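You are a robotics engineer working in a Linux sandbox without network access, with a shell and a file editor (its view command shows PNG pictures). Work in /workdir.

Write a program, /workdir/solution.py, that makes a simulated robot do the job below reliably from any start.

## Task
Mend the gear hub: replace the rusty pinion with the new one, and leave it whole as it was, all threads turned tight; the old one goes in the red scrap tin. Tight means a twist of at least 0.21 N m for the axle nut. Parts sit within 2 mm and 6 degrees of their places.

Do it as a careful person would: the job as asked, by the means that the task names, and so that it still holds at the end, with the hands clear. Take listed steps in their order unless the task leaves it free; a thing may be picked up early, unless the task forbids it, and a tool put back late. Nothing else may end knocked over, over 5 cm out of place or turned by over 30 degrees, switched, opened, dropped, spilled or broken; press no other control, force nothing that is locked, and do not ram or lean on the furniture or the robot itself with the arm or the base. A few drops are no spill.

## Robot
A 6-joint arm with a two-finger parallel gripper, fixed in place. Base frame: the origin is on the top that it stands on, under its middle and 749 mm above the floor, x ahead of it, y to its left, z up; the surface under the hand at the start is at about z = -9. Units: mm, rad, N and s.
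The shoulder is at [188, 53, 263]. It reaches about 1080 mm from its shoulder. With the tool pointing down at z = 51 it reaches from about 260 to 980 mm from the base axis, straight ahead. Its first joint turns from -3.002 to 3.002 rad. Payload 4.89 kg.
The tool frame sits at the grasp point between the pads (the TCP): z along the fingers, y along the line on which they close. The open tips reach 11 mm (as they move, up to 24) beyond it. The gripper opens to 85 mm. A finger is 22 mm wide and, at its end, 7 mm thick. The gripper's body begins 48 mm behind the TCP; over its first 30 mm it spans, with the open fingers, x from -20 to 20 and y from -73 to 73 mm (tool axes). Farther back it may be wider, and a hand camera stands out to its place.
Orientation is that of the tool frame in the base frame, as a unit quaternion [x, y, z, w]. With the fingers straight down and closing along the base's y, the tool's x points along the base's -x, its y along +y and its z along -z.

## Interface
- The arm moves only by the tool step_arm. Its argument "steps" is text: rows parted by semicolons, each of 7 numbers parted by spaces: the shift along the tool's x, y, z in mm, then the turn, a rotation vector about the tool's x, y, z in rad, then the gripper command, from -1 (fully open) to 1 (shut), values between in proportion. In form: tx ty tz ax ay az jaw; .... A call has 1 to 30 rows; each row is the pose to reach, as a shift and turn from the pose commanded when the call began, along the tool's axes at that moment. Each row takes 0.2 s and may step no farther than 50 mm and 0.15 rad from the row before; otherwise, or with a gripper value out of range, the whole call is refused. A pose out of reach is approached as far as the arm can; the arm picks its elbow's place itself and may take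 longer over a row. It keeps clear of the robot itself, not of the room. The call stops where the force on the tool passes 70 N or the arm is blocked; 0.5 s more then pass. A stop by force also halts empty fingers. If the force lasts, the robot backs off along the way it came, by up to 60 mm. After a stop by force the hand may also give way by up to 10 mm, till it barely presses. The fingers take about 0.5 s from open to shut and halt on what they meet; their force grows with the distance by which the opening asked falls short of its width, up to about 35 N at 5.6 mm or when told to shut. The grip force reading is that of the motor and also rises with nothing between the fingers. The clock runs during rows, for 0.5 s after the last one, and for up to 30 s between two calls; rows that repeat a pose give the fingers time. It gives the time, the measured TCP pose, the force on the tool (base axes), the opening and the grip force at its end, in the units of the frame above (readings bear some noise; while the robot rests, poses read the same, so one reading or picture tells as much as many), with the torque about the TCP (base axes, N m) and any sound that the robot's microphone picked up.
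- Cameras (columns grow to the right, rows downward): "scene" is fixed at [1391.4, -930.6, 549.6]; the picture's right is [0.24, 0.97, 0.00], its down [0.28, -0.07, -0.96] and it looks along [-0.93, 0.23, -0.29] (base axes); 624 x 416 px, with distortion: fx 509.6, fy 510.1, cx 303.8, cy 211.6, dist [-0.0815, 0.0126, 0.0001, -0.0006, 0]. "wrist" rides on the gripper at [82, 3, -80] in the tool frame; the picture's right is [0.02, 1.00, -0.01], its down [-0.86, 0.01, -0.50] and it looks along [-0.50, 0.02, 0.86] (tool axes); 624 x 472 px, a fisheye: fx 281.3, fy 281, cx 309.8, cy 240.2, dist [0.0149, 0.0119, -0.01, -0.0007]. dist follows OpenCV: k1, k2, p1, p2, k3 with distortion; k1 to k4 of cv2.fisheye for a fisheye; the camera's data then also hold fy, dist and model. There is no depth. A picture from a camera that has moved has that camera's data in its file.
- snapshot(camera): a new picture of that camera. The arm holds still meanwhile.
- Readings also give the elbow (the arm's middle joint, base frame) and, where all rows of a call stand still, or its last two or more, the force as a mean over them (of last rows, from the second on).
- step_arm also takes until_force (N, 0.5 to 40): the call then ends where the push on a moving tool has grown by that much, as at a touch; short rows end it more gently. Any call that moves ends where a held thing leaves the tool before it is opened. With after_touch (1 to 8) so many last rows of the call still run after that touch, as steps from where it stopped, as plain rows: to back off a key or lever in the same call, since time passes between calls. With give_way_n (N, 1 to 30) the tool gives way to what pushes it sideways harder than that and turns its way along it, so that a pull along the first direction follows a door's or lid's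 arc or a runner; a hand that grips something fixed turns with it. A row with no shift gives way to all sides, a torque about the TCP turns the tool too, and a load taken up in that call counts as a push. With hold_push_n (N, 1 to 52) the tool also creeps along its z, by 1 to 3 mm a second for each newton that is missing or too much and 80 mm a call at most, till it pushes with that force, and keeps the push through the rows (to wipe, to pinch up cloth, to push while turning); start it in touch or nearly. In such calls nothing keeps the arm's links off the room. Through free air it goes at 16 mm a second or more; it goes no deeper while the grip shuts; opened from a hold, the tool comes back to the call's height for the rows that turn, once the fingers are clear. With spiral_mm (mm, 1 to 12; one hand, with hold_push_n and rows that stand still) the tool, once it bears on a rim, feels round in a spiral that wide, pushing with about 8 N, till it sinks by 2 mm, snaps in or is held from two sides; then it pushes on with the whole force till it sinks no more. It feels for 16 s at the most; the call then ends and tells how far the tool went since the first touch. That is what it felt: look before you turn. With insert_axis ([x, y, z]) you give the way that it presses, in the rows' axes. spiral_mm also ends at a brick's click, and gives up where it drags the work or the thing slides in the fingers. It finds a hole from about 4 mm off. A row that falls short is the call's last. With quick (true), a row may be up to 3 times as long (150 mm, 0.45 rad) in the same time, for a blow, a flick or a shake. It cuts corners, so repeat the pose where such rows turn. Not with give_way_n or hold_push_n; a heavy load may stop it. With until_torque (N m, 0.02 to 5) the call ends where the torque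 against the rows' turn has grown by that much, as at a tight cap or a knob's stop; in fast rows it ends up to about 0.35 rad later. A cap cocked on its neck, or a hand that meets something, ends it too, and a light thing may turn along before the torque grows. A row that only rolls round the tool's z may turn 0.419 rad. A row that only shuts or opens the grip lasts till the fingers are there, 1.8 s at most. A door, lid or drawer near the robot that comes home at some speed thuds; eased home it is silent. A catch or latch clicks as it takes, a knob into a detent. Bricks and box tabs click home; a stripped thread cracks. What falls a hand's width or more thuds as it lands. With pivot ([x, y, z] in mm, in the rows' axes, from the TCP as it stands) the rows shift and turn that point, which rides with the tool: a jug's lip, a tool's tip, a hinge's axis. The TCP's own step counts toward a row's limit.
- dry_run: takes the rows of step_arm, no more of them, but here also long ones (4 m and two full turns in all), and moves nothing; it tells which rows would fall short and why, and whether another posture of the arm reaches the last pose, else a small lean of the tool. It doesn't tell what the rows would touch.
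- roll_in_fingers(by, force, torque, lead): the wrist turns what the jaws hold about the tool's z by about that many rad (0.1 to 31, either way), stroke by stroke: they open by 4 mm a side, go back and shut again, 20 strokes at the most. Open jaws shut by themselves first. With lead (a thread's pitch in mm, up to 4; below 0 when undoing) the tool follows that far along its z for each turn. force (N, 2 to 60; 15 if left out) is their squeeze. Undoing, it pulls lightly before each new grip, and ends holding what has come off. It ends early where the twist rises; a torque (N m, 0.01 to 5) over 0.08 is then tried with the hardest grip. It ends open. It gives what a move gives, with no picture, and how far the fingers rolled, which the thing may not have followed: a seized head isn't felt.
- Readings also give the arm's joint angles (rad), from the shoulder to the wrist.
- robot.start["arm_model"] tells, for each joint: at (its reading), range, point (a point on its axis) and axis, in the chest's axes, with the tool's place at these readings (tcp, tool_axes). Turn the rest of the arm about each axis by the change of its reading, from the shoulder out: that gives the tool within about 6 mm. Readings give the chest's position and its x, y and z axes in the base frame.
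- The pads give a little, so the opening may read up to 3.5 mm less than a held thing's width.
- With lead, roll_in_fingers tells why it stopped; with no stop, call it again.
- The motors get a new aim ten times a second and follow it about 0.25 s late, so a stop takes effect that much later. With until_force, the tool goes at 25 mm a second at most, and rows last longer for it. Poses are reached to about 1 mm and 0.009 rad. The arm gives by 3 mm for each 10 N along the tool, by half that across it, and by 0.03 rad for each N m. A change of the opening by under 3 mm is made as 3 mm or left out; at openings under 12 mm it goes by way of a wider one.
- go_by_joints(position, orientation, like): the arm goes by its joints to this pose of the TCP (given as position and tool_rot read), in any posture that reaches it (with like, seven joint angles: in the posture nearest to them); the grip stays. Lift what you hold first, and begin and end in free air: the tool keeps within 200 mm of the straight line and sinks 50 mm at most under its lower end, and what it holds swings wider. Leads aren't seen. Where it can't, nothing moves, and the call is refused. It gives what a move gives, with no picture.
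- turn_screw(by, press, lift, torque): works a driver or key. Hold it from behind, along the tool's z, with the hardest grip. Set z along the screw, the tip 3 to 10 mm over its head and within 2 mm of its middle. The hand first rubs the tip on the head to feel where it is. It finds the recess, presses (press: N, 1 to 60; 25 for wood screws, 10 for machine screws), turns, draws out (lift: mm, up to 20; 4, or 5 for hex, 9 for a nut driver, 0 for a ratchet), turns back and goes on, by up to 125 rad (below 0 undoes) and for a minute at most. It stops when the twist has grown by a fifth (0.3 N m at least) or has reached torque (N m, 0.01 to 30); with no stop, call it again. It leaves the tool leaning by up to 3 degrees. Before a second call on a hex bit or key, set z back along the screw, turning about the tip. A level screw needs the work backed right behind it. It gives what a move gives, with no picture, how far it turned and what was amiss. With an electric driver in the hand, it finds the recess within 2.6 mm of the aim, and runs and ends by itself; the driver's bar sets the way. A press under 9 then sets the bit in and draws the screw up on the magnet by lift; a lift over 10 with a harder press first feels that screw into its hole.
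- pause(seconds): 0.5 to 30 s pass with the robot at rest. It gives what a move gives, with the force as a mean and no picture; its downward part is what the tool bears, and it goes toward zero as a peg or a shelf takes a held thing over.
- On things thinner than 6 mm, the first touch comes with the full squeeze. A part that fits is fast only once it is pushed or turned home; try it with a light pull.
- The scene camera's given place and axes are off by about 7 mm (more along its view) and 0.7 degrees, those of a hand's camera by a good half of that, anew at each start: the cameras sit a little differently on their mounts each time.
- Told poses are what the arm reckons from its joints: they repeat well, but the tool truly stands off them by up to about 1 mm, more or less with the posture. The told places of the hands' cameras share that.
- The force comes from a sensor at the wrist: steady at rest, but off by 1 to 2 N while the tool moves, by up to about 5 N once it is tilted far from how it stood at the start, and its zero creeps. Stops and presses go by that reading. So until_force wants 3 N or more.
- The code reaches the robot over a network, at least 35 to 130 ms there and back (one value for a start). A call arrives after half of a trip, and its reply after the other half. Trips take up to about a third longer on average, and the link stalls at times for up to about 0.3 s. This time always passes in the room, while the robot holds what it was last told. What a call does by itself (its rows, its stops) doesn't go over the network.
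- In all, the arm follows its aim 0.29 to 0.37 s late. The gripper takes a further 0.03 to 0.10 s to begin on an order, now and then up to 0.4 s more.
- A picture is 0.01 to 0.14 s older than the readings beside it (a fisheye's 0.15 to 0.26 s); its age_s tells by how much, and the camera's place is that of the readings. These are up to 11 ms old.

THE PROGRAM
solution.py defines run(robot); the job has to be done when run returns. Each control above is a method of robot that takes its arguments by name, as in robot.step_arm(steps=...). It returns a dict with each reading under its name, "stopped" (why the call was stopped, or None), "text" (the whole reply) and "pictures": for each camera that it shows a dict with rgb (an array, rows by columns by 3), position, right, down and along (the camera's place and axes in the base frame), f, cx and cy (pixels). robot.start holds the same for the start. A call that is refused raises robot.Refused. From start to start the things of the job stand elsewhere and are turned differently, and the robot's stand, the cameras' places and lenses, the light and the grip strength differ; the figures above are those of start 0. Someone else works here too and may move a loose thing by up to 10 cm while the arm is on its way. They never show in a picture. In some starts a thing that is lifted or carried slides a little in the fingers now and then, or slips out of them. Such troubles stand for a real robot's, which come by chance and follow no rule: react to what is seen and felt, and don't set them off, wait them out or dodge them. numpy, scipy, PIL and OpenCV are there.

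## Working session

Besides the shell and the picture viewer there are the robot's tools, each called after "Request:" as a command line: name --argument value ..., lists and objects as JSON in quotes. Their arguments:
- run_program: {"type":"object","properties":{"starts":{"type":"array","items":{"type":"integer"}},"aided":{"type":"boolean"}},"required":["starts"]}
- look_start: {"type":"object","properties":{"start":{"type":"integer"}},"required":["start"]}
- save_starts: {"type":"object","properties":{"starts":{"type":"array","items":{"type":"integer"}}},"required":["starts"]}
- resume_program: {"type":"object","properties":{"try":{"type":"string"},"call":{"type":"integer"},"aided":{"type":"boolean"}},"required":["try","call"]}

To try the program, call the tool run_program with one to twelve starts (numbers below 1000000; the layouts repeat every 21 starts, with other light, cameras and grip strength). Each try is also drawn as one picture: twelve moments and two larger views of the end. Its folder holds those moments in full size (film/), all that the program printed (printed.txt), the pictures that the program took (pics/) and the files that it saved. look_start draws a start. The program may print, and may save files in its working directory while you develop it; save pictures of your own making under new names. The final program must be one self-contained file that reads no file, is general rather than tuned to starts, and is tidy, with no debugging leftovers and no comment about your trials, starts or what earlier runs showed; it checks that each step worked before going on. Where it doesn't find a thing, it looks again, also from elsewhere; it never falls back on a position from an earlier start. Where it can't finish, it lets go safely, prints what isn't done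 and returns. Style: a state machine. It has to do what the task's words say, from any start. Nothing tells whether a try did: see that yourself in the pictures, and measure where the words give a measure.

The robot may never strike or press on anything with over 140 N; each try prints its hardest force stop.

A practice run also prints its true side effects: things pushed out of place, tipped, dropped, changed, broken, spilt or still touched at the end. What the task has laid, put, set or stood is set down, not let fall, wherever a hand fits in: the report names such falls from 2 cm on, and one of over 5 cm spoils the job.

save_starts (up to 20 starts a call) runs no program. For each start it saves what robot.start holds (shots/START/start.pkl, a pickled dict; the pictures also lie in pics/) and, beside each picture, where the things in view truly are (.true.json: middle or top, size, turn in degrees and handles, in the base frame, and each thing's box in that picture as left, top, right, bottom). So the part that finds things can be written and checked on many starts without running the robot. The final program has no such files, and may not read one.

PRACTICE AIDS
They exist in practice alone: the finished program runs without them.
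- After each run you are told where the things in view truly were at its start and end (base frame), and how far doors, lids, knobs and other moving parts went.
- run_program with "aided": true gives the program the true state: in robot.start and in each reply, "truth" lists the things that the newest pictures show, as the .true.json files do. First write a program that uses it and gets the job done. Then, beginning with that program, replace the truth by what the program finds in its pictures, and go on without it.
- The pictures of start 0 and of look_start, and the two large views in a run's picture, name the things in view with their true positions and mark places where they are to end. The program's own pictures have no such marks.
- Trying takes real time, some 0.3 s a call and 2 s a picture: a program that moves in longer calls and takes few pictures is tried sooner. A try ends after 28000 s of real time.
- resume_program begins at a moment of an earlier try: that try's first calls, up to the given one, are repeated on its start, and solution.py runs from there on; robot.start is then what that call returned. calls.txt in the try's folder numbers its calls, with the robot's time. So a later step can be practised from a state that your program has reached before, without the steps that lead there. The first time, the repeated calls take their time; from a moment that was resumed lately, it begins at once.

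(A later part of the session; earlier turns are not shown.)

```bash
cd /workdir/src && cat h_job.py
```

```text
PINION_LEAN = 0.19  # keeps the gripper's body off the axle
RIGHTING_GAP = 18  # only this far over the table can the hand lean enough to right a tall, overturned part
PITCH, STROKE, TIGHT = 1.0, 5.8, 0.34
CARRY = 68  # the height over the table that clears all loose parts
SURE = 0.36

# How a part sits in the hand: its middle in the tool's frame, the lean of the tool at which it is
# upright, its turn less the tool's heading, and the width held if this isn't the grip for fitting it.
Hold = namedtuple("Hold", "middle lean turn odd_width")


class Job:
    """The state machine: each state is a method that returns the next one."""

    def __init__(self, robot):
        self.robot = robot
        self.arm = Arm(robot)
        self.pilot = Pilot(self.arm)
        self.posts = self.pilot.world.posts
        self.hub = self.scale = self.grey = self.bare = self.holder = None
        self.nut_top = self.seat_angle = self.hold = None
        self.survey, self.stack, self.plan, self.trays = [], [], [], {}
        self.setbacks = 0

    def run(self):
        state = self.find_hub
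        while state:
            dev_state(self, state)  #DEV
            self.pilot.unrest = 20 * max(0, self.setbacks - 3)
            try:
                state = state()
            except (Trouble, ValueError, self.robot.Refused) as trouble:
                print(f"{state.__name__}: {trouble}")
                self.setbacks += 1
                state = self.search if isinstance(trouble, Slipped) else self.back_off
            if self.setbacks > 20:
                self.setbacks, state = 0, self.give_up

    @property
    def part(self):
        return self.plan[0][0]

    @property
    def goal(self):
        return self.plan[0][1]

    def step_done(self):
        self.plan.pop(0)
        self.setbacks = 0
        return self.locate if self.plan else self.leave

    # States: getting to know the place

    def find_hub(self):
        arm, pilot = self.arm, self.pilot
        arm.open(85)
        pilot.draw_in()
        pictures = pilot.look_round(arm.aim.p, [LOOKOUT] * 3)
        self.nut_top = find_nut(pictures, arm.pose.p, 750)
        if self.nut_top is None:
            scene = Picture(self.robot.snapshot(camera="scene")["pictures"]["scene"])
            self.nut_top = find_nut([scene], COLUMN, 950)
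        if self.nut_top is None:
            pilot.travel(with_roll(round_column(420, self.setbacks % 3 - 1, LOOKOUT), -UP, 0, 1))
            raise Trouble("the hub isn't in sight")
        return self.look_over_table

    def look_over_table(self):
        self.survey = self.pilot.look_round(self.nut_top, [350, 400] * 4)
        self.nut_top = find_nut(self.survey, self.nut_top, 200)
        if self.nut_top is None or apart(self.nut_top, self.arm.pose.p) > 45:
            raise Trouble("the hub isn't under the hand")
        self.grey = np.median(mosaic(self.survey, level_grid(at_height(self.nut_top, 0), 220, 10)), axis=(0, 1))
        return self.measure_hub

    def measure_hub(self):
        """Calibrate the camera on the nut's top, and feel how high the nut and the axle are."""
        arm = self.arm
        arm.open(60)
        close = self.pilot.look_round(self.nut_top, [self.nut_top[2] + 58] * 3)
        arm.shift(-75 * arm.aim.R[:, 0])
        found = calibrate(self.survey + close + [arm.picture()], NUT.rims[0], self.nut_top)
        if found is None:
            raise Trouble("the views of the nut don't agree")
        arm.mount, top, self.scale = found
        arm.open(0)
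        arm.shift(top + 50 * UP - arm.aim.p)
        axle = self.feel(top + 7.5 * UP, 13)
        arm.open(14)
        nut = self.feel(at_height(top, axle - 7), 5)
        arm.mount[2] += top[2] - nut
        self.hub = at_height(top, axle - AXLE_TOP * self.scale)
        self.nut_top = at_height(top, nut)
        print('hub', self.hub, 'scale', self.scale, 'nut', nut, 'mount', arm.mount)  #DEV
        self.rise()
        return self.make_plan

    def make_plan(self):
        survey = [picture.correct(self.arm.mount) for picture in self.survey]
        self.bare = bare_table(survey, self.hub)
        self.holder = holder_outline(survey, self.hub + HOLDER_TOP * UP, self.grey)
        self.pilot.world.table = self.hub[2]
        self.pilot.world.rim = table_rim(self.bare[0][self.bare[1] > 0])
        self.pilot.world.fixed = obstacles(survey, self.hub)
        self.move_hub(self.hub)
        for colour in TRAY_WALLS:
            if not self.see_tray(survey, colour, self.hub, 600):
                self.seek_tray(colour)
        self.stack = [Part(name, kind, self.scale) for name, kind in
                      (("nut", NUT), ("sprocket", SPROCKET), ("carrier", CARRIER), ("shell", SHELL), ("gear ring", RING))]
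        self.stack[0].rest = self.nut_top[2] - self.hub[2] - self.stack[0].size.height
        old, new = Part("rusty pinion", PINION, self.scale), Part("new pinion", PINION, self.scale, on_hub=False)
        new.foot = self.tray_floor("green")
        self.reserve(new.foot, 125)
        self.plan = ([(part, "table") for part in self.stack] + [(old, "tin")]
                     + [(part, "hub") for part in [new] + self.stack[::-1]])
        return self.locate

    # States: taking a part

    def locate(self):
        """Look at where the part is to go, and then at the part."""
        part = self.part
        self.arm.open(part.gape())
        if self.goal == "tin":
            self.see_tin()
        if part.on_hub or self.goal == "hub":
            self.see_hub()
        if part.on_hub:
            part.foot, part.axis = self.seat(part.rest), UP
        else:
            self.see_loose()
        return self.grasp

    def grasp(self):
        arm, part = self.arm, self.part
        self.posts.pop(part.name, None)
        try:
            goal = self.pilot.approach(self.grasps(), ["hub"] if apart(part.foot, self.hub) < 130 else [])
        except NoRoom:
            if part.on_hub:
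                raise
            return self.drag
        arm.open(part.gape(goal.width))
        back = (arm.aim.p - goal.p) / np.linalg.norm(arm.aim.p - goal.p)
        ready = shifted(goal, back * (24 if goal.width else part.size.height - part.size.tips + 6))
        touched = arm.probe(ready.p - arm.aim.p, 5, 8)
        if not touched:
            arm.settle(ready)
            touched = arm.probe(goal.p - ready.p, 2, 5)
        if touched:
            early = (arm.pose.p - goal.p) @ back
            if early > 4:
                raise Trouble(f"the fingers met something on their way to the {part.name}")
            goal = shifted(goal, back * (early + 1.5))
        arm.settle(goal)
        arm.shut(goal.width or part.size.width)
        self.take_hold(goal.width)
        return self.unscrew if part.on_hub and part.kind is NUT else self.lift

    def unscrew(self):
        arm, part = self.arm, self.part
        for _ in range(14):
            self.regrip_nut(STROKE / 2)
            arm.go(self.stroke(-STROKE))
            gripped, unloaded = arm.pose.p[2], arm.lift
            part.rest = min(self.held_foot()[2] - self.hub[2], part.size.seat + 7)
            arm.shift(2.5 * UP, 1.3)
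            if arm.pose.p[2] - gripped > 1.4 and unloaded - arm.lift < 3:
                return self.lift
            arm.shift(-2.5 * UP)
        raise Trouble("the nut doesn't come off")

    def lift(self):
        arm, part = self.arm, self.part
        if part.on_hub:
            if arm.probe(6 * UP, 1.5, 12) or arm.probe(self.headway() * UP, 5, 20):
                arm.probe((part.foot[2] - self.held_foot()[2]) * UP, 2, 8)
                self.let_go()
                raise Trouble(f"the {part.name} sticks on the hub")
        elif apart(part.foot, self.hub) > part.size.radius + 60:
            arm.probe(self.pilot.way_out([up * UP + (up - CARRY - 3) * arm.aim.R[:, 2] for up in (46, 23, 0)]), 5, 20)
        elif part.foot[2] < self.hub[2] + 25:
            arm.probe(3 * UP + 30 * self.outward(part.foot), 3, 15)
            arm.probe(CARRY * UP, 5, 20)
        else:
            self.rise()
        part.on_hub = False
        return self.park if self.hold.odd_width else {"table": self.park, "tin": self.scrap, "hub": self.fit}[self.goal]

    # States: putting it down

    def park(self):
        """Put the part on a free piece of the table, as upright as the grip allows."""
        part, hold = self.part, self.hold
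        leans = {np.clip(hold.lean, -most, most) for most in (1.45, 1.36, 1.27, 1.18, 1.06, 1.0, 0.9, 0.8, 0.65)}
        gap = RIGHTING_GAP * (part.tall and abs(hold.lean) > 1.85)
        pose = self.pilot.approach(self.placings(self.see_free_spot() + gap * UP, HEADINGS, leans))
        if abs(self.set_down(pose, gap)) > 2.5 or hold.odd_width:
            return self.check_upright
        self.posts[part.name] = part.post
        return self.step_done() if self.goal == "table" else self.locate

    def check_upright(self):
        self.adopt(self.study(self.part.foot))
        self.setbacks += 1
        if self.part.axis is not UP:
            return self.grasp
        self.posts[self.part.name] = self.part.post
        return self.step_done() if self.goal == "table" else self.locate

    def scrap(self):
        floor = self.tray_floor("red")
        pose = self.pilot.approach(self.placings(floor, HEADINGS, [self.hold.lean, -0.2, -0.5]))
        if self.share(self.arm.picture(), floor, 25, "red") < 0.8:
            raise Trouble("the tin isn't under the hand")
        self.set_down(pose)
        self.see_tin()
        if apart(floor, self.tray_floor("red")) > 30:
            raise Trouble("the tin isn't where the rusty pinion was put")
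        self.posts[self.part.name] = self.part.post
        return self.step_done()

    def fit(self):
        arm, part = self.arm, self.part
        goal = self.pilot.approach(self.fittings(), ["hub"])
        arm.picture()  #DEV
        ready = shifted(goal, (part.size.mouth + 4 - part.rest) * UP)
        if not arm.probe(ready.p - arm.aim.p, 5, 6):
            arm.settle(ready)
        for attempt in range(5):
            if not arm.probe((goal.p[2] - 7 - arm.pose.p[2]) * UP, 1.5, 8 if attempt else 4.5):
                break
            slide = 6.5 if attempt > 1 and part.kind is not NUT else 0  # how far it may have sunk in the fingers
            if arm.pose.p[2] - goal.p[2] < 3 + slide:
                return self.tighten if part.kind is NUT else self.check_seat
            if attempt % 2:
                arm.follow([arm.aim] * 2, hold_push_n=8, spiral_mm=3.5, insert_axis=list(-arm.aim.R[2]))
        raise Trouble(f"the {part.name} doesn't go on")

    def check_seat(self):
        arm, part = self.arm, self.part
        self.let_go()
        part.on_hub = True
        if part.kind is PINION:
            self.rise()
            seated = self.on_seat() and abs(wrap(part.turn - part.home, part.period)) < math.radians(4 + self.setbacks / 2)
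        else:
            ledge = self.seat(part.size.seat + part.size.ledge)
            seated = self.feel(at_height(arm.aim.p, ledge[2]), 4) < ledge[2] + 1.6
            self.rise()
        if not seated:
            raise Trouble(f"the {part.name} doesn't sit right")
        return self.step_done()

    def tighten(self):
        arm, part = self.arm, self.part
        part.on_hub = True
        for _ in range(16):
            part.rest = max(self.held_foot()[2] - self.hub[2], part.size.seat)
            idle = self.regrip_nut(-STROKE / 2)
            arm.shift(-1.2 * UP)
            if arm.follow(self.stroke(STROKE), until_torque=0.1):
                while arm.twist - idle < TIGHT and arm.roll < STROKE / 2:
                    arm.go(self.stroke(0.07))
            if arm.twist - idle >= TIGHT:
                return self.check_nut
        raise Trouble("the nut doesn't get tight")

    def check_nut(self):
        part = self.part
        self.let_go()
        self.rise()
        self.arm.open(14)
        part.rest = self.feel(self.seat(part.size.seat + part.size.height), 8) - self.hub[2] - part.size.height
        self.rise()
        if part.rest > part.size.seat + 1.8:
            raise Trouble("the nut is tight, but not down")
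        return self.step_done()

    def leave(self):
        with suppress(NoRoom):
            self.arm.shift(90 * UP)
        print("The hub is mended: new pinion in, nut tight, the rusty pinion in the tin.")

    # States: after trouble

    def back_off(self):
        if self.hold and self.part.on_hub:
            self.let_go()
        if self.plan and not self.hold:
            self.arm.open(self.part.gape(max(self.arm.width - 5, self.part.size.width)))
        with suppress(NoRoom):
            self.rise()
        if self.hold:
            return self.park
        if not self.plan:
            return self.leave if self.stack else self.find_hub
        return self.locate if self.setbacks % 2 and self.part.axis is UP or self.part.foot is None else self.search

    def search(self):
        """Find a part that has slipped or isn't as expected: on its seat, near it or wherever the table has changed."""
        part = self.part
        self.let_go()
        self.rise()
        self.posts.pop(part.name, None)
        if apart(part.foot, self.seat(0)) < 15:
            part.on_hub = self.on_seat()
            if part.on_hub and (self.setbacks < 4 or part.kind is PINION):
                return self.locate
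        lies = [self.study(part.foot, 0.1 * (self.setbacks > 3))]
        for place in self.changes() + [self.hub] if lies[0].score < 0.45 else []:
            lies.append(self.study(place))
            if lies[-1].score > 0.45:
                break
        self.adopt(max(lies, key=by_score))
        return self.locate if part.axis is UP and not part.on_hub else self.grasp

    def drag(self):
        """With the shut fingers on its top, draw a part that can't be gripped away from what it lies against."""
        arm, part, relief = self.arm, self.part, self.relief()
        way = self.outward(part.foot) * (30 if apart(part.foot, self.hub) < 140 else -30)
        for colour in TRAY_WALLS:
            if apart(part.foot, self.tray_floor(colour)) < 65:
                way = at_height(self.tray_floor(colour) - part.foot, 0)
        options = []
        for heading, lean, flip in product(HEADINGS, (0, -0.3, -0.6, -0.9), FLIPS):
            R = facing(heading, lean)
            tips = 2 * part.middle - part.foot + 9 * (lean < 0) * R[:, 0]
            if relief.clearance(tips + hand_points(0, 0) @ R.T) > 2:
                top = Pose(tips - tip_length(0) * R[:, 2], R, flip)
                options.append((-40 * lean, [shifted(top, -50 * R[:, 2]), top]))
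        top = self.pilot.approach(options, ["hub"])
        arm.open(0)
        if arm.probe(1.15 * (top.p - arm.aim.p), 2):
            arm.probe(way - 1.5 * UP, 3, 20)
            part.foot = part.foot + way
        arm.shift(-30 * arm.aim.R[:, 2])
        self.setbacks += 1
        return self.search

    def give_up(self):
        try:
< truncated lines 344-497 >
        raise Trouble("things have been put on the free places")

    def changes(self):
        """Survey the table again; give the places where something unknown has come or gone."""
        self.arm.open(85)
        pictures = [self.pilot.picture_from(picture.hand) for picture in self.survey]
        for colour in TRAY_WALLS:
            self.see_tray(pictures, colour, self.hub, 600)
        return changed_places(self.survey, pictures, self.hub, self.posts.values())

    def study(self, place, doubt=0.0):
        """The likeliest lie of the present part near this place, from four sides."""
        part, fitted = self.part, self.fitted_posts()
        taken = [foot + height / 2 * UP for foot, radius, height in fitted + list(self.posts.values())
                 if radius > 0.5 * part.size.radius]
        lie = Lie(0, place, np.eye(3))
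        self.arm.open(85)
        for _ in range(2):
            at_hub = apart(place, self.hub) < 45
            floors = {part.rest} | {foot[2] + height - self.hub[2] for foot, _, height in fitted} if at_hub else {2}
            floors |= {HOLDER_TOP} if apart(place, self.hub) < 160 else set()
            place = at_height(place, self.hub[2] + (70 if at_hub else 15))
            self.posts["unknown"] = (place, 60, 65 if at_hub else 45)
            try:
                pictures = list(self.pilot.views(place, [150 + part.size.radius + 30 * at_hub] * 4, 0.42))
            except NoRoom:
                break
            finally:
                del self.posts["unknown"]
            lie = find_lie(pictures, part.shape, place, 50 if at_hub else 20 + part.size.radius,
                           self.hub[2] + np.array([*floors]), taken)
            dev_lie(self, place, lie)  #DEV
            lie = lie._replace(score=lie.score + self.likelihood(pictures, lie) - 0.1 * at_hub - doubt)
            if apart(lie.middle, place) < 25 or lie.score < 0.1:
                break
            place = lie.middle
        return lie

    def likelihood(self, pictures, lie):
        """What speaks for or against this lie besides its edges: its height, its stance and a pinion's colour."""
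        def looks(colour, times):
            return sum(self.share(picture, lie.middle, 4, colour) > 0.5 for picture in pictures) >= times

        part = self.part
        if lie.middle[2] - part.shape.depth(tilt_of(lie.R[:, 2])) < self.hub[2] - 12:
            return -0.9
        if part.kind is not PINION:
            return -0.3 * (part.kind is SPROCKET and abs(lie.R[2, 2]) < 0.45)
        if looks("rust", 2) != (self.goal == "tin"):
            return -0.9
        return 0.4 if self.goal == "tin" else -0.15 if any(looks(c, 3) for c in ("blue", "green", "red")) else 0.15

    def adopt(self, lie):
        """Take this as the way the present part lies."""
        part = self.part
        if lie.score < 0.2:
            raise Trouble(f"the {part.name} isn't in sight")
        axis = lie.R[:, 2] * (-1 if len(part.kind.tiers) == 1 and lie.R[2, 2] < 0 else 1)
        part.on_hub = apart(lie.middle, self.seat(0)) < 5 and axis[2] > 0.98
        part.axis = UP if axis[2] > 0.993 or part.on_hub else -UP if axis[2] < -0.998 else axis
        part.foot = lie.middle - part.shape.depth(tilt_of(part.axis)) * UP

    def fitted_posts(self):
        """The tiers of all that is on the hub but the present part, as posts."""
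        posts = [(self.hub, rim.radius * self.scale, rim.height * self.scale) for rim in BARE_PLATE]
        for part in self.stack:
            if part.on_hub and part is not self.part:
                middle = self.hub + (part.rest + part.size.height / 2) * UP
                posts += [(middle + bottom * UP, radius + 1, top - bottom) for bottom, top, radius in part.shape.tiers]
        size = Size(*self.scale * np.array(PINION.size))
        if self.part.kind is not PINION:
            return posts + [(self.hub + size.seat * UP, 3 * size.radius, size.height)]
        seats = [SEAT_CIRCLE * self.scale * unit(self.seat_angle + side * 2 * math.pi / 3) for side in (1, -1)]
        return posts + [(self.hub + seat + size.seat * UP, size.radius, size.height) for seat in seats]

    def relief(self):
        relief = Relief(at_height(self.part.foot, self.hub[2]))
        relief.add(self.holder + self.hub[:2], HOLDER_TOP * self.scale)
        relief.add_post(self.hub, 9, AXLE_TOP * self.scale)
        for post in self.fitted_posts() + [post for name, post in self.posts.items() if name != "hub"]:
            relief.add_post(*post)
        for colour, corners in self.trays.items():
            relief.add(corners, TRAY_FLOOR)
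            relief.add(corners + 0.07 * (corners.mean(0) - corners), TRAY_WALLS[colour], 9)
        return relief

    # Choosing poses

    def reserve(self, place, radius):
        """Keep parts from being stood down around this place."""
        grid, free = self.bare
        np.minimum(free, np.linalg.norm((grid - place)[..., :2], axis=-1) - radius, out=free)

    def free_spot(self):
        """A bare place near the hand, with room for the arm above it and for the part to topple."""
        grid, free = (a[::6, ::6] for a in self.bare)
        girth = self.part.size.radius
        spare = free - girth - 12
        for foot, radius, _ in self.posts.values():
            spare = np.minimum(spare, np.linalg.norm((grid - foot)[..., :2], axis=-1) - radius - girth - 37)
        wanted = 8 + 0.8 * girth * (abs(self.hold.lean) > 1.1)
        ways = [np.linalg.norm((grid - end)[..., :2], axis=-1) for end in (self.hub, self.arm.pose.p)]
        costs = np.mean(ways, axis=0) - np.minimum(free, girth + 35) + 30 * (wanted - spare).clip(0)
        costs += 5 * self.pilot.whim(costs.shape)
        for least, spot in product((28, 5), grid[spare > 0][np.argsort(costs[spare > 0])]):
            rooms = [self.pilot.room([Pose(spot + z * UP, facing(h), self.arm.pose.flip) for z in (28, 100, 180)])
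                     for h in HEADINGS[::2]]
            if np.median(rooms) > least:
                return spot
        raise Trouble("no free place on the table")

    def grasps(self):
        """The ways to take the present part, as options for the pilot."""
        part, relief = self.part, self.relief()
        headings, ways = HEADINGS, [(0, heading, 0) for heading in HEADINGS]
        goal_lean, goal_flips = PINION_LEAN, FLIPS
        with suppress(NoRoom):
            goal_lean, goal_flips = self.arrival()
        if part.axis is not UP:
            headings, ways = HEADINGS + bearing(part.axis), []
        elif part.kind is PINION and part.on_hub:
            ways = self.ways_to_seat(HEADINGS + self.seat_angle, [PINION_LEAN, -PINION_LEAN])
        elif part.kind is PINION:
            headings = HEADINGS + self.seat_angle + part.turn - part.home
            ways = product([0], headings, [goal_lean])
        finer = np.r_[headings, headings + math.pi / 12]
        grasps = [] if part.on_hub else [*odd_grasps(part, finer, relief), *face_grasps(part, finer, relief)]
        hand = hand_points(part.size.width, part.gape())
        for penalty, heading, lean in ways:
            R, tips = facing(heading, lean), part.foot + part.size.tips * UP - 6 * lean * unit(heading)
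            if part.on_hub or relief.clearance(tips + hand @ R.T) > 0.5:
                grasps.append((penalty, tips, R, None))
        for (penalty, tips, R, width), flip in product(grasps, FLIPS):
            goal = Pose(tips - tip_length(width or part.size.width) * R[:, 2], R, flip, width)
            hover = shifted(goal, (self.clear_height() - tips[2]) * UP if part.on_hub else -CARRY * R[:, 2])
            if self.goal == "hub" and part.kind not in (NUT, PINION):
                roll = joints_of(Pose(self.hub + 120 * UP, facing(heading_of(R) + part.home - part.turn), flip))[5]
                penalty += 40 * (abs(roll) > 2.7) + 6 * abs(roll - joints_of(goal)[5]) if width is None else 60
            yield penalty + 400 * (flip not in goal_flips and not width), [hover, goal]

    def ways_to_seat(self, headings, leans):
        """Of these, (penalty, heading, lean) that tip the gripper away from the axle at the pinion's seat."""
        ways = [(abs(wrap(heading - self.seat_angle + math.pi * (lean < 0))), heading, lean)
                for heading, lean in product(headings, leans)]
        return [(60 * askew + 25 * (lean < 0), heading, lean) for askew, heading, lean in ways if askew < 0.28]

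    def arrival(self):
        """The lean with which the present part best reaches its goal, and the flips that allow it."""
        part = self.part
        place, ways = self.seat(part.size.seat), product([0], HEADINGS, [0])
        if self.goal == "tin":
            place, ways = self.tray_floor("red"), product([0], HEADINGS, [-PINION_LEAN])
        elif part.kind is PINION:
            ways = self.ways_to_seat(HEADINGS + self.seat_angle, [PINION_LEAN, -PINION_LEAN])
        place = place + (part.size.tips + tip_length(part.size.width)) * UP
        ends = self.pilot.ranked([(penalty, [Pose(place, facing(heading, lean), flip)])
                                  for (penalty, heading, lean), flip in product(ways, FLIPS)], ["hub"])
        lean = lean_of(ends[0][0].R)
        return lean, {end.flip for end, in ends if abs(lean_of(end.R) - lean) < 0.01}

    def placings(self, foot, headings, leans):
        """The ways to put the held part down on this place."""
        for heading, lean, flip in product(headings, leans, FLIPS):
            R, tilt = facing(heading, lean), lean - self.hold.lean
            goal = Pose(foot + self.part.shape.depth(tilt) * UP - R @ self.hold.middle, R, flip)
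            yield 200 * abs(tilt) + 80 * tilt ** 2, [shifted(goal, CARRY * UP), shifted(goal, -70 * R[:, 2]), goal]

    def fittings(self):
        """The ways to bring the held part on its seat, turned as it was."""
        part, hold = self.part, self.hold
        home = part.home - hold.turn
        if part.kind is PINION:
            ways = self.ways_to_seat(HEADINGS + home, [hold.lean])
        elif part.kind is NUT:
            ways = product([0], HEADINGS, [hold.lean])
        else:
            ways = [(150 * (turn > 0), home + turn, hold.lean) for turn in HEADINGS[::2]]
        seat = self.seat(part.rest)
        for penalty, heading, lean in ways:
            for _, (*_, goal) in self.placings(seat, [heading], [lean]):
                yield penalty, [shifted(goal, (self.clear_height() - seat[2]) * UP), goal]

    # Handling

    def clear_height(self):
        return self.hub[2] + AXLE_TOP * self.scale + 14

    def held_foot(self):
        """The point under the held part's middle, as low as the part reaches."""
        pose = self.arm.pose
        return pose.p + pose.R @ self.hold.middle - self.part.shape.depth(lean_of(pose.R) - self.hold.lean) * UP

    def headway(self):
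        """How far the hand has to rise to be clear of the table's things, or near the hub of its axle."""
        pose = self.arm.pose
        lowest = self.held_foot() if self.hold else pose.p + 24 * pose.R[:, 2]
        if self.hub is None:
            return 170 - lowest[2]
        return (self.clear_height() if apart(lowest, self.hub) < 100 else self.hub[2] + CARRY) - lowest[2]

    def rise(self):
        arm = self.arm
        if not self.hold and abs(lean_of(arm.pose.R)) > 0.25 and self.headway() > 1:
            arm.probe(-(70 if abs(lean_of(arm.pose.R)) > 1.1 else 35) * arm.aim.R[:, 2], 5, 20)
        away = unit(bearing(arm.pose.p - COLUMN))
        slopes = (0,) if self.hub is None or apart(arm.pose.p, self.hub) < 100 else (0, 0.5, 1, 2)
        ways = [self.headway() * (UP + slope * away) for slope in slopes]
        if self.headway() > 1 and arm.probe(self.pilot.way_out(ways), 5, 20) and self.hold:
            self.part.on_hub = apart(self.held_foot(), self.seat(0)) < 10
            self.let_go()
            raise Trouble(f"the {self.part.name} is caught")

    def feel(self, point, doubt):
        """The height of the face near this point, found with the fingertips."""
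        arm = self.arm
        above = arm.aim._replace(p=point + (doubt + tip_length(arm.opening)) * UP)
        if not arm.probe(above.p - arm.aim.p, 4, 5):
            arm.settle(above)
            if not arm.probe(-(2 * doubt + 2) * UP):
                raise Trouble("the fingers feel nothing where a face should be")
        height = arm.pose.p[2] - tip_length(arm.opening)
        print('felt', round(height - point[2], 2))  #DEV
        arm.shift(4 * UP)
        return height

    def take_hold(self, odd_width=None):
        part, pose = self.part, self.arm.pose
        heading, middle = heading_of(pose.R), pose.R.T @ (part.middle - pose.p)
        middle[1] *= abs(middle[1]) > 5
        self.hold = Hold(middle, wrap(lean_of(pose.R) - part.tilt(heading)), part.turn - heading, odd_width)
        self.pilot.load = middle + part.shape.smooth[0][::2] @ facing(0, self.hold.lean)

    def let_go(self):
        part, hold = self.part, self.hold
        if hold:
            part.foot, part.turn = self.held_foot(), hold.turn + heading_of(self.arm.pose.R)
            self.hold, self.pilot.load = None, []
            self.arm.open(part.gape(hold.odd_width))

    def set_down(self, goal, gap=0):
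        """Lower the part until it bears, or to this gap, and leave it; tell how much higher than expected that was."""
        arm = self.arm
        if gap:
            arm.probe(goal.p - arm.aim.p, 5, 6)
        elif not arm.probe(goal.p + 12 * UP - arm.aim.p, 5, 6) and not arm.probe(-20 * UP, 1.2):
            raise Trouble("nothing takes the part's weight")
        higher = arm.pose.p[2] - goal.p[2] + gap
        if higher > (28 if self.hold.odd_width else 15):
            self.reserve(self.held_foot(), 30)
            raise Trouble("something is in the way")
        print('down', round(higher, 2))  #DEV
        self.let_go()
        self.part.foot[2] -= higher
        self.rise()
        return higher

    def stroke(self, angle):
        """Poses that turn the nut by this angle, above 0 down its thread."""
        shares = np.linspace(0, 1, math.ceil(abs(angle) / 0.41) + 1)[1:]
        return [shifted(rolled(self.arm.aim, angle * t), -UP * PITCH * angle * t / (2 * math.pi)) for t in shares]

    def regrip_nut(self, roll):
        """Let the nut go and take it again with the last joint at roll; give the twist read with open fingers."""
        arm, part = self.arm, self.part
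        self.let_go()
        part.foot = self.seat(part.rest)
        goal = with_roll(part.foot + (part.size.tips + tip_length(part.size.width)) * UP, -UP, roll, arm.pose.flip)
        back = roll - joints_of(arm.aim)[5]
        arm.go([rolled(goal, -back)])
        arm.go([rolled(arm.aim, angle) for angle in np.linspace(0, back, math.ceil(abs(back) / 0.41) + 1)[1:]])
        arm.settle(goal)
        idle = arm.twist
        arm.shut(part.size.width)
        self.take_hold()
        return idle


def run(robot):
    Job(robot).run()
```

```bash
cd /workdir/src && sed -n 343,498p h_job.py
```

```text
        try:
            if self.hold:
                self.arm.probe((self.hub[2] - 5 - self.held_foot()[2]) * UP, 3, 5)
                self.let_go()
            self.back_off()
        except (Trouble, self.robot.Refused) as trouble:
            print(trouble)
        print("Not done:", "; ".join(f"{part.name} to the {goal}" for part, goal in self.plan) or "the whole job")

    # Looking

    def move_hub(self, place):
        self.hub = at_height(place, self.hub[2])
        self.posts["hub"] = (self.hub, SHELL.size.radius * self.scale, AXLE_TOP * self.scale)
        self.reserve(self.hub, 85)

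    def seat(self, height):
        """The point at this height over the table on the axis where the present part belongs."""
        aside = SEAT_CIRCLE * self.scale * unit(self.seat_angle) if self.part.kind is PINION else 0
        return self.hub + aside + height * UP

    def outward(self, place):
        return unit(bearing(place - self.hub))

    def sight(self, rims, foot, height, taken=()):
        """Find an upright part at foot or, failing that, around it, and see it from straight above."""
        for _ in range(3):
            for picture in self.pilot.views(at_height(foot, height), [150, 170, 240]):
                seen = match(picture, rims, foot, 10, [self.scale])
                unmoved = apart(seen.foot, foot) < 2.5 and seen.score > 0.75 * SURE
                if seen.score < SURE and not unmoved:
                    seen = match(picture, rims, foot, 150, [self.scale], taken)
                dev_seen(self, picture, rims, foot, seen)  #DEV
                if seen.score > SURE or unmoved:
                    break
            else:
                break
            if apart(seen.foot, foot) < 15 and picture.place[2] - height < 230:
                return seen, picture
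            foot = seen.foot
        raise Trouble("the thing looked for isn't in sight")

    def see_hub(self):
        """Find the hub's axis by its uppermost part."""
        top = next((part for part in self.stack if part.on_hub), None)
        rims = [rim for rim in top.kind.rims if rim.radius > 8] if top else BARE_PLATE
        seen, picture = self.sight(rims, self.hub + (top.rest if top else 0) * UP, self.hub[2] + 100)
        self.move_hub(seen.foot if apart(seen.foot, self.hub) > 1.5 else (seen.foot + 2 * self.hub) / 3)
        if self.part.kind is PINION:
            self.see_pinions(picture)
        elif top and top.kind is SPROCKET:
            top.note_phase(seen.phase)
            top.home = top.turn if top.foot is None else top.home

    def see_pinions(self, picture):
        """Find the three seats; the first time, tell the rusty pinion by its colour."""
        part = self.part
        level = self.hub + part.size.seat * UP
        first = match(picture, PINION.rims, level, 26, [self.scale], [(level, 14, 0)]).foot - level
        angles = bearing(first) + np.arange(3) * 2 * math.pi / 3
        seats = [level + SEAT_CIRCLE * self.scale * unit(angle) for angle in angles]
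        seen = [match(picture, PINION.rims, seat, 2, [self.scale]) for seat in seats]
        faces = np.array([[seat + part.size.height * UP + 5.5 * unit(h) for h in HEADINGS] for seat in seats])
        red, _, blue = np.median(picture.colours(faces), axis=1).T + 5
        print('seats', np.degrees(angles), np.round([s.score for s in seen], 2), np.degrees([s.phase % part.period for s in seen]).round(1), *[(s.foot - t)[:2] for s, t in zip(seen, seats)], red / blue)  #DEV
        if self.seat_angle is None:
            worn = np.argmax(red / blue)
            if (red / blue)[worn] < 1.25 * np.median(red / blue):
                raise Trouble("no pinion looks rusty")
            part.turn = seen[worn].phase
        else:
            worn = np.argmin(abs(wrap(angles - self.seat_angle)))
        faint, plain = sorted(seen[:worn] + seen[worn + 1:], key=by_score)
        if faint.score < 0.15 or plain.score < 0.3:
            raise Trouble("the sound pinions aren't seen")
        across = plain.foot - faint.foot
        self.seat_angle = angles[worn] + wrap(math.atan2(across[0], -across[1]) - angles[worn], math.pi)
        part.home = plain.phase

    def on_seat(self):
        """Whether the present part is seen where it belongs."""
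        part = self.part
        seat = self.seat(part.rest)
        for picture in self.pilot.views(self.hub + 100 * UP, [150] * 4):
            seen = match(picture, part.kind.rims[:1], seat, 1.5, [self.scale])
            print('on seat', round(seen.score, 2), np.degrees(wrap(seen.phase - part.home, part.period)).round(1))  #DEV
            colour = "brass" if part.kind is NUT else "rust" if self.goal == "tin" else None
            if colour:
                there = self.share(picture, seat + part.size.height * UP, 0.65 * part.size.radius, colour) > 0.45
            else:
                there = seen.score > (0.28 if part.shape.teeth else 0.42)
            if there:
                part.note_phase(seen.phase)
                return True
        return False

    def see_loose(self):
        part = self.part
        others = [post for name, post in self.posts.items() if name != part.name]
        seen, picture = self.sight(part.kind.rims, part.foot, part.foot[2] + part.size.height + 15, others)
        around = np.array([[seen.foot + (part.size.radius + 6) * unit(h) for h in HEADINGS]])
        tray = next((c for c in TRAY_WALLS if tinted(picture.colours(around), self.grey, c).mean() > 0.5), None)
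        if tray:
            self.see_tray([picture], tray, seen.foot, 130)
        if apart(seen.foot, part.foot) > 40:
            floor = self.hub[2] + (TRAY_FLOOR if tray else 0)
            seen = match(picture, part.kind.rims, at_height(seen.foot, floor), 10, [self.scale])
        part.foot, part.axis = seen.foot, UP
        part.note_phase(seen.phase)

    def tray_floor(self, colour):
        return at_height(self.trays[colour].mean(0), self.hub[2] + TRAY_FLOOR)

    def see_tray(self, pictures, colour, middle, half):
        """Note where the pictures show the tin or the dish; tell whether they do."""
        corners = find_tray(pictures, at_height(middle, self.hub[2] + 0.75 * TRAY_WALLS[colour]), half, self.grey, colour)
        if corners is not None:
            self.trays[colour] = corners
            self.reserve(self.tray_floor(colour), 70)
        return corners is not None

    def seek_tray(self, colour):
        """Look for the tin or the dish all round the hub."""
        for heading in HEADINGS[::2]:
            place = self.hub + 240 * unit(heading)
            with suppress(NoRoom):
                if self.see_tray(list(self.pilot.views(place, [320])), colour, place, 350):
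                    return
        raise Trouble(f"nothing {colour} is in sight")

    def see_tin(self):
        for _ in range(3):
            place = self.tray_floor("red")
            if not any(self.see_tray([picture], "red", place, 260) for picture in self.pilot.views(place, [250, 320])):
                self.seek_tray("red")
            if apart(place, self.tray_floor("red")) < 15:
                break

    def share(self, picture, place, half, colour):
        """How much of what the picture shows around this place has this colour."""
        around = level_grid(place, half, 2)
        shown = picture.shows(around)
        return (tinted(picture.colours(around), self.grey, colour) * shown).sum() / max(1, shown.sum())

    def see_free_spot(self):
        """A place for the held part that a new picture shows to be still bare."""
        size = self.part.size
        for _ in range(5):
            spot = self.free_spot()
            picture = next(self.pilot.views(spot, [240], -0.05))
            held = self.arm.pose.p + self.arm.pose.R @ self.hold.middle
            if is_bare(picture, spot, size.radius + 15, held, math.hypot(size.radius, size.height / 2) + 5):
                if all(self.share(picture, spot, size.radius + 15, colour) < 0.25 for colour in TRAY_WALLS):
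                    return spot
            self.reserve(spot, 10)
        raise Trouble("things have been put on the free places")
```

```bash
cd /workdir/src && cat a_head.py b_kin.py f_arm.py g_pilot.py
```

```text
"""Mend a gear hub: take it apart, swap the rusty pinion for the new one, and build it up again.

The hub stands upright in a holder. From the top, nut, sprocket, carrier, shell and gear ring come off
and are stood on free places of the table. The rusty pinion goes into the red tin and the new one onto
its seat; then all goes back as it was turned, and the nut is tightened. Everything is found with the
wrist camera, heights are felt with the fingertips. Units are mm, rad, N and N m, in the base frame.
"""
import math
import time
from collections import namedtuple
from contextlib import suppress
from itertools import product, takewhile

import cv2
import numpy as np
from scipy import ndimage
from scipy.optimize import least_squares, minimize
from scipy.spatial import ConvexHull, KDTree
from scipy.spatial.transform import Rotation

UP = np.array([0.0, 0.0, 1.0])


def unit(angle):
    return np.array([math.cos(angle), math.sin(angle), 0.0])


def wrap(angle, period=2 * math.pi):
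    return (angle + period / 2) % period - period / 2


def at_height(point, z):
    return np.array([point[0], point[1], z], float)


def apart(a, b):
    """Distance between two points as seen from above."""
    return math.hypot(a[0] - b[0], a[1] - b[1])


def bearing(vector):
    return math.atan2(vector[1], vector[0])


def tilt_of(axis):
    return math.atan2(math.hypot(axis[0], axis[1]), axis[2])


def tip_length(opening):
    """How far the fingertips reach beyond the TCP at this opening."""
    return math.sqrt(57.5 ** 2 - (opening / 2 - 5.5) ** 2) - 33


# flip: +1 or -1, the side to which the wrist is bent; width: that of an unusual grip to be taken there
Pose = namedtuple("Pose", "p R flip width", defaults=[None])

COLUMN = np.array([60.0, 0.0, 263.0])
SIDE, UPPER_ARM, FOREARM, WRIST, HAND = 134.0, 425.0, 392.0, 100.0, 242.0
JOINT_RANGE = np.array([[-2.9, -1.6, 0.15, -1.12, -2.9, -3.1], [2.9, 1.9, 2.78, 4.7, 2.9, 3.1]])
STAND_PLATE = np.array([[-125.0, -206.0, 62.0], [141.0, 123.0, 100.0]])
STAND_POLE = np.array([-87.0, -168.0])
COUNTER, OVERHANG = 165.0, 55.0
HAND_BALLS = np.array([[0, 0, -242, 60], [0, 0, -160, 48], [0, 0, -104, 58], [84, 3, -102, 26],
                       [0, 45, -62, 32], [0, -45, -62, 32], [0, 20, 7, 25], [0, -20, 7, 25.0]])


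def facing(heading, lean=0.0):
    """Tool down with the camera on the side of heading; a lean over 0 tips its rear that way."""
    return Rotation.from_euler("ZYX", [heading, lean, math.pi]).as_matrix()


def heading_of(R):
    return math.atan2(R[1, 1], R[0, 1]) + math.pi / 2


def lean_of(R):
    return math.asin(-R[2, 0])


def shifted(pose, by):
    return pose._replace(p=pose.p + by)


def rolled(pose, angle):
    return pose._replace(R=pose.R @ Rotation.from_rotvec(angle * UP).as_matrix())


def round_column(radius, azimuth, z):
    return at_height(COLUMN + radius * unit(azimuth), z)


def wrist_frame(p, z, flip):
    """Joints 1 and 5, the wrist's middle from the column and the axis of joint 5."""
    middle = p - HAND * z - COLUMN
    q1 = bearing(middle) - math.asin(min(1, SIDE / math.hypot(*middle[:2])))
    left = unit(q1 + math.pi / 2)
    q5 = math.acos(z @ left) * flip
    return q1, q5, middle, np.cross(left, z) / math.sin(q5)


def with_roll(p, z, q6, flip):
    """The pose with this tool axis and this angle of the last joint."""
    x = wrist_frame(p, z, flip)[3]
    return rolled(Pose(p, np.column_stack([x, np.cross(z, x), z]), flip), q6)


def joints_of(pose):
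    x, _, z = pose.R.T
    q1, q5, middle, axis = wrist_frame(pose.p, z, pose.flip)
    end = middle + WRIST * axis
    out, rise = end @ unit(q1), end[2]
    bend = (out ** 2 + rise ** 2 - UPPER_ARM ** 2 - FOREARM ** 2) / (2 * UPPER_ARM * FOREARM)
    q3 = math.acos(max(-1, min(1, bend)))
    q2 = math.atan2(out, rise) - math.atan2(FOREARM * math.sin(q3), UPPER_ARM + FOREARM * math.cos(q3))
    q4 = wrap(q2 + q3 - math.atan2(axis[2], -axis @ unit(q1)) - 1.8) + 1.8
    return np.array([q1, q2, q3, q4, q5, math.atan2(x @ np.cross(z, axis), x @ axis)])


def skeleton(q):
    """The shoulder's axis, the elbow, the forearm's end and the tool's pose at these joints."""
    ahead, left = unit(q[0]), unit(q[0] + math.pi / 2)

    def pitched(angle):
        return ahead * math.sin(angle) + UP * math.cos(angle)

    elbow = COLUMN + UPPER_ARM * pitched(q[1])
    end = elbow + FOREARM * pitched(q[1] + q[2])
    axis = pitched(q[1] + q[2] - q[3] - math.pi / 2)
    z = left * math.cos(q[4]) + np.cross(axis, left) * math.sin(q[4])
    tool = Pose(end + SIDE * left - WRIST * axis + HAND * z,
                np.column_stack([axis, np.cross(z, axis), z]), np.sign(q[4]))
    return left, elbow, end, rolled(tool, q[5])


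def to_segment(points, a, b):
    t = np.clip((points - a) @ (b - a) / ((b - a) @ (b - a)), 0, 1)
    return np.linalg.norm(points - a - np.outer(t, b - a), axis=1)


def to_stand(points):
    """Distances to the robot's plate and column."""
    plate = np.linalg.norm(points - points.clip(*STAND_PLATE), axis=1)
    return np.minimum(plate, to_segment(points, at_height(COLUMN, 100), COLUMN + 8 * UP) - 78)


class Surroundings:
    """What the arm has to keep clear of."""

    def __init__(self):
        self.table = 0.0
        self.fixed = self.rim = None
        self.posts = {}  # name: (foot, radius, height) of each upright thing on the table

    def inside(self, points):
        """How far the points lie within the table's rim, short of a counter that may overhang it."""
        return -(points[..., :2] @ self.rim[:, :2].T + self.rim[:, 2]).max(-1) - OVERHANG

    def room(self, q, ignoring=(), load=()):
        """The least clearance in mm at these joints; load holds points carried in the tool's frame."""
        left, elbow, end, tool = skeleton(q)
        hand, girth = tool.p + HAND_BALLS[:, :3] @ tool.R.T, HAND_BALLS[:, 3]
        upper_arm, forearm = np.linspace(COLUMN, elbow, 6)[2:] + 138 * left, np.linspace(elbow, end, 6)
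        gaps = [400 * (q - JOINT_RANGE[0]), 400 * (JOINT_RANGE[1] - q),
                to_stand(hand) - girth, to_stand(end[None]) - 69,
                to_segment(hand, COLUMN, COLUMN + 142 * left) - 76 - girth,
                to_segment(hand, COLUMN + 138 * left, elbow + 138 * left) - 55 - girth,
                np.linalg.norm(hand[:, :2] - STAND_POLE, axis=1) - 50 - girth,
                np.linalg.norm(upper_arm[:, :2] - STAND_POLE, axis=1) - 106,
                np.linalg.norm(forearm[:, :2] - STAND_POLE, axis=1) - 86]
        bulk = np.vstack([hand[:-2], upper_arm, forearm, end + SIDE * left])
        size = np.r_[girth[:-2], [50] * 9, 70, 70]
        gaps.append(bulk[:, 2] - size - self.table)
        tips = tool.p + np.vstack([[0, 25, 12], [0, -25, 12], *load]) @ tool.R.T
        bulk, size = np.vstack([bulk, tips]), np.r_[size, 12, 12, np.zeros(len(load))]
        if self.fixed is not None:
            gaps.append(self.fixed.query(bulk, distance_upper_bound=170)[0] - size - 15)
        if self.rim is not None:
            over_counter = bulk[:, 2] - self.table - COUNTER
            gaps.append((np.hypot(self.inside(bulk).clip(0), over_counter.clip(0)) - size).clip(6))
        for name, (foot, radius, height) in self.posts.items():
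            if name not in ignoring:
                beside = np.linalg.norm((bulk - foot)[:, :2], axis=1) - radius
                above = bulk[:, 2] - foot[2] - height
                gaps.append(np.hypot(beside.clip(0), above.clip(0)) + np.maximum(beside, above).clip(None, 0) - size)
        return np.concatenate(gaps).min()


def between(start, goal, share, out=0.0, z=None):
    """A pose part way from start to goal round the robot's column, moved outward and to the height z."""
    def polar(pose):
        x, y, _ = pose.p - COLUMN
        return np.r_[math.hypot(x, y), math.atan2(y, x), pose.p[2], joints_of(pose)[5], pose.R[:, 2]]

    radius, azimuth, height, q6, *axis = (1 - share) * polar(start) + share * polar(goal)
    place = round_column(radius + out, azimuth, height if z is None else z)
    return with_roll(place, axis / np.linalg.norm(axis), q6, goal.flip)


def sweep(start, goal):
    """Poses from start to goal, each within a row of the one before."""
    count = 1
    while True:
        poses = [between(start, goal, share) for share in np.linspace(0, 1, count + 1)]
        excess = max(max(np.linalg.norm(a.p - b.p) / 30, Rotation.from_matrix(a.R.T @ b.R).magnitude() / 0.14)
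                     for a, b in zip(poses, poses[1:]))
        if excess <= 1 or count > 300:
            return poses[1:] if excess > 1e-3 else []
        count = math.ceil(count * excess)


def line(start, by, step):
    """Poses along a straight shift, step mm apart at most."""
    count = max(1, math.ceil(np.linalg.norm(by) / step))
    return [shifted(start, by * (k + 1) / count) for k in range(count)]


class Trouble(Exception):
    """A step didn't work."""


class NoRoom(Trouble):
    """The arm can't get to a place."""


class Slipped(Trouble):
    """The held part has left the fingers."""


class Arm:
    """The robot's controls, in terms of poses in the base frame."""

    def __init__(self, robot):
        self.robot = robot
        self.mount = np.zeros(6)
        self.least_width = None
        self.read(robot.start)
        self.aim, self.opening = self.pose, self.width

    def read(self, reply):
        self.pose = Pose(np.array(reply["position"], float), Rotation.from_quat(reply["tool_rot"]).as_matrix(),
                         np.sign(reply["joint angles"][5]))
        self.roll = reply["joint angles"][6]
        self.lift = reply["wrist_force"][2]
        self.twist = reply["torque"][2]
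        self.width = reply["width"]
        self.reply = reply  #DEV

    def rows(self, poses):
        """The poses as rows from the present aim; turns run on past half a circle."""
        rows, turn = [], np.zeros(3)
        for pose in poses:
            short = Rotation.from_matrix(self.aim.R.T @ pose.R).as_rotvec()
            long = short * (1 - 2 * math.pi / max(np.linalg.norm(short), 1e-12))
            turn = min(short, long, key=lambda v: np.linalg.norm(v - turn))
            row = [*self.aim.R.T @ (pose.p - self.aim.p), *turn, max(-1, 1 - self.opening / 42.5)]
            rows.append(" ".join(f"{v:.4f}" for v in row))
        return ";".join(rows)

    def reaches(self, poses):
        return not self.robot.dry_run(steps=self.rows(poses)).get("would fall short")

    def follow(self, poses, **options):
        """Go through the poses; tell whether something stopped the move."""
        for first in range(0, len(poses), 30):
            part = poses[first:first + 30]
            reply = self.robot.step_arm(steps=self.rows(part), **options)
            self.read(reply)
            short = "out of reach" in reply["text"]
            stopped = bool(reply["stopped"])
            self.aim = self.pose if stopped or short or "hold_push_n" in options else part[-1]
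            dev_move(self, len(part), options)  #DEV
            if self.least_width and (self.width < self.least_width or "left the tool" in (reply["stopped"] or "")):
                raise Slipped("the part left the fingers")
            if short:
                raise NoRoom("a pose is out of reach")
            if stopped:
                return True
        return False

    def go(self, poses):
        if self.follow(poses):
            raise Trouble("the arm met something on its way")

    def shift(self, by, step=20):
        self.go(line(self.aim, by, step))

    def probe(self, by, step=1.0, force=4):
        """A slow shift that ends at a touch; tell whether it did."""
        return self.follow(line(self.aim, by, step), until_force=force)

    def settle(self, goal):
        """Trim the aim until the tool truly stands at goal."""
        for _ in range(3):
            miss, slant = goal.p - self.pose.p, goal.R @ self.pose.R.T
            if apart(goal.p, self.pose.p) < 0.45 and abs(miss[2]) < 0.8 and Rotation.from_matrix(slant).magnitude() < 0.008:
                break
            self.go([Pose(self.aim.p + miss, slant @ self.aim.R, goal.flip)])

    def open(self, width):
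        self.least_width = None
        if abs(width - self.opening) > 0.5:
            self.opening = width
            self.go([self.aim])

    def shut(self, width):
        """Grip a thing of this width."""
        self.opening = 0
        self.go([self.aim])
        if abs(self.width - width) > max(3.5, 0.09 * width):
            raise Trouble(f"the fingers closed to {self.width:.0f} mm, not to {width:.0f} mm")
        self.least_width = width - 7

    def swing(self, goal):
        """Change the arm's posture."""
        reply = self.robot.go_by_joints(position=list(goal.p), orientation=list(Rotation.from_matrix(goal.R).as_quat()),
                                        like=list(np.insert(joints_of(goal), 2, 0)))
        self.read(reply)
        self.aim = self.pose
        dev_move(self, 0, 'swing')  #DEV
        if self.pose.flip != goal.flip:
            raise Trouble("the wrist didn't swing over")

    def picture(self):
        time.sleep(0.3)
        reply = self.robot.snapshot(camera="wrist")
        picture = Picture(reply["pictures"]["wrist"], self.pose, self.width).correct(self.mount)
        dev_picture(self, picture, reply)  #DEV
        return picture


HEADINGS = np.arange(12) * math.pi / 6
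FLIPS = (1, -1)
LOOKOUT = 360.0  # a height that clears all that stands on the table


class Pilot:
    """Chooses among poses and takes the arm there, clear of everything."""

    def __init__(self, arm):
        self.arm = arm
        self.world = Surroundings()
        self.load = []
        self.chance = np.random.default_rng(0)
        self.unrest = 0
        self.eye = arm.pose.R.T @ (arm.robot.start["pictures"]["wrist"]["position"] - arm.pose.p)

    def room(self, poses, ignoring=()):
        return min(self.world.room(joints_of(pose), ignoring, self.load) for pose in poses)

    def whim(self, shape=None):
        """A random cost that grows with the unrest, so that a choice that keeps failing isn't repeated."""
        return self.chance.uniform(0, self.unrest, shape)

    def ranked(self, options, ignoring=()):
        """Of options (penalty, poses), the lists of poses that are clear, the best first."""
        rated = []
        for penalty, poses in options:
            swings = poses[0].flip != self.arm.pose.flip
            room = 0 if swings and len(self.load) else self.room(poses, ignoring)
            if room > 4:
                effort = 3 * abs(joints_of(poses[0])[5] - self.arm.roll) + 70 * swings + 40 * (room < 7)
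                rated.append((penalty + effort + self.whim() - 2 * min(room, 30), poses))
        if not rated:
            raise NoRoom("no clear pose reaches the place")
        return [poses for _, poses in sorted(rated, key=lambda r: r[0])]

    def way_out(self, shifts):
        """The first of these shifts that keeps clear of the robot and the room, or else the clearest."""
        return max(shifts, key=lambda by: min(5, self.room(line(self.arm.aim, by, 20), self.world.posts)))

    def route(self, start, goal):
        """A short, clear way: straight, or by corners that lie higher up or farther out from the column."""
        wanted, top = min(14, self.room([start, goal]) - 3), max(start.p[2], goal.p[2])
        corners = [[between(start, goal, share if start.p[2] == top else 1 - share, 0, top)] for share in (0, 0.3, 0.55, 0.75)]
        corners += [[between(start, goal, share, out, top + rise) for share in (0, 1)]
                    for rise, out in sorted(product((0, 40, 90, 150, 220), (0, 60, 130)), key=sum)]
        for stops in corners:
            poses = [pose for a, b in zip([start] + stops, stops + [goal]) for pose in sweep(a, b)] or [goal]
            if self.whim() < 50 and all(self.room([pose]) >= wanted for pose in poses):
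                return poses
        return self.detour(start, goal, min(wanted, 10))

    def detour(self, start, goal, wanted):
        """A clear way round random corners over the table, grown from both ends until they meet."""
        trees, rolls = ([[start]], [[goal]]), sorted(joints_of(pose)[5] for pose in (start, goal))
        for _ in range(300):
            share, out, z, q6, *slant = self.chance.uniform([-0.1, -60, 60, rolls[0] - 0.7, -0.3, -0.3],
                                                            [1.1, 220, 360, rolls[1] + 0.7, 0.3, 0.3])
            axis = np.r_[slant, -1] / math.hypot(*slant, 1)
            corner, arrived = with_roll(between(start, goal, share, out, z).p, axis, np.clip(q6, -3, 3), goal.flip), 0
            if self.world.rim is None or self.world.inside(corner.p) < 0:
                continue
            for tree in trees:
                way = min(tree, key=lambda way: np.linalg.norm(way[-1].p - corner.p) + 5 * len(way))
                poses = sweep(way[-1], corner)
                tree.append(way + list(takewhile(lambda pose: self.room([pose]) >= wanted, poses)))
                arrived += len(tree[-1]) == len(way + poses)
            if arrived == 2:
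                return trees[0][-1][1:] + trees[1][-1][-2::-1]
        raise NoRoom("no clear way leads to the place")

    def travel(self, goal):
        if goal.flip != self.arm.pose.flip:
            self.swing_wrist(goal)
        self.arm.go(self.route(self.arm.aim, goal))

    def swing_wrist(self, goal):
        """With an empty hand, bend the wrist to its other side, at a place with room for the swing."""
        swings = []
        for radius, azimuth, z, q6 in product((330, 400), np.arange(-1.5, 1.6, 0.25), (200, 235), (-1.57, 1.57)):
            before = with_roll(round_column(radius, azimuth, z), -UP, q6, -goal.flip)
            way = np.linspace(joints_of(before), joints_of(before._replace(flip=goal.flip)), 13)
            rooms = [self.world.room(q) for q in way]
            if min(rooms) > 12:
                swings.append((0.1 * apart(before.p, self.arm.pose.p) + self.whim() - min(rooms[2:-2] + [90]), before))
        for _, before in sorted(swings, key=lambda swing: swing[0])[:3]:
            with suppress(NoRoom, self.arm.robot.Refused):
                self.travel(before)
                return self.arm.swing(before._replace(flip=goal.flip))
        raise NoRoom("no room to swing the wrist over")

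    def approach(self, options, ignoring=()):
        """Of options (penalty, poses), go to the first pose of the best; give its last."""
        for poses in self.ranked(options, ignoring)[:4]:
            hover, goal = poses[0], poses[-1]
            with suppress(NoRoom):
                self.travel(hover)
                if goal is hover or self.arm.reaches(line(hover, goal.p - hover.p, 25)):
                    return goal
        raise NoRoom("the arm can't reach the place")

    def views(self, point, distances, slant=0.05):
        """Pictures of a point from above, one for each distance, each from another side."""
        used = []
        for distance in distances:
            options = []
            for flip, heading, lean, farther in product(FLIPS, HEADINGS, (0, -0.35, -0.7), (0, 30, 65)):
                R = facing(heading, lean)
                sight = R @ [-slant, 0, 1] * (distance + farther)
                hidden = max(0, 30 - to_stand(np.linspace(point - sight, point, 12)).min())
                stale = sum(30 * max(0, 1 - abs(wrap(heading - h)) * len(distances) / 6.2) for h in used)
                options.append((2 * hidden + stale - 70 * lean + farther / 4, [Pose(point - sight - R @ self.eye, R, flip)]))
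            used.append(heading_of(self.approach(options).R))
            yield self.arm.picture()

    def picture_from(self, pose):
        self.travel(pose)
        return self.arm.picture()

    def draw_in(self):
        """Leave a place with unknown surroundings: rise and turn away from the pole, then come in toward the column."""
        arm = self.arm
        out, side = apart(arm.aim.p, COLUMN), bearing(arm.aim.p - COLUMN)
        aside = round_column(out - 5, max(side, (side - 1.25) / 2), max(arm.aim.p[2], LOOKOUT))
        lookout = with_roll(round_column(min(out, 480), np.clip(side, -1.25, 1.25), LOOKOUT), -UP, arm.roll, 1)
        with suppress(NoRoom):
            arm.go(sweep(arm.aim, with_roll(aside, -UP, arm.roll, arm.pose.flip)))
            if arm.pose.flip == lookout.flip:
                return arm.go(sweep(arm.aim, lookout))
        arm.swing(lookout)

    def look_round(self, middle, heights):
        """Pictures all round from above middle, one at each of the heights."""
        rolls = (np.arange(len(heights)) - (len(heights) - 1) / 2) * 2 * math.pi / len(heights)
        return [self.picture_from(with_roll(at_height(middle, z), -UP, q6, 1))
                for z, q6 in zip(heights, rolls * (1 if self.arm.roll < 0 else -1))]
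```

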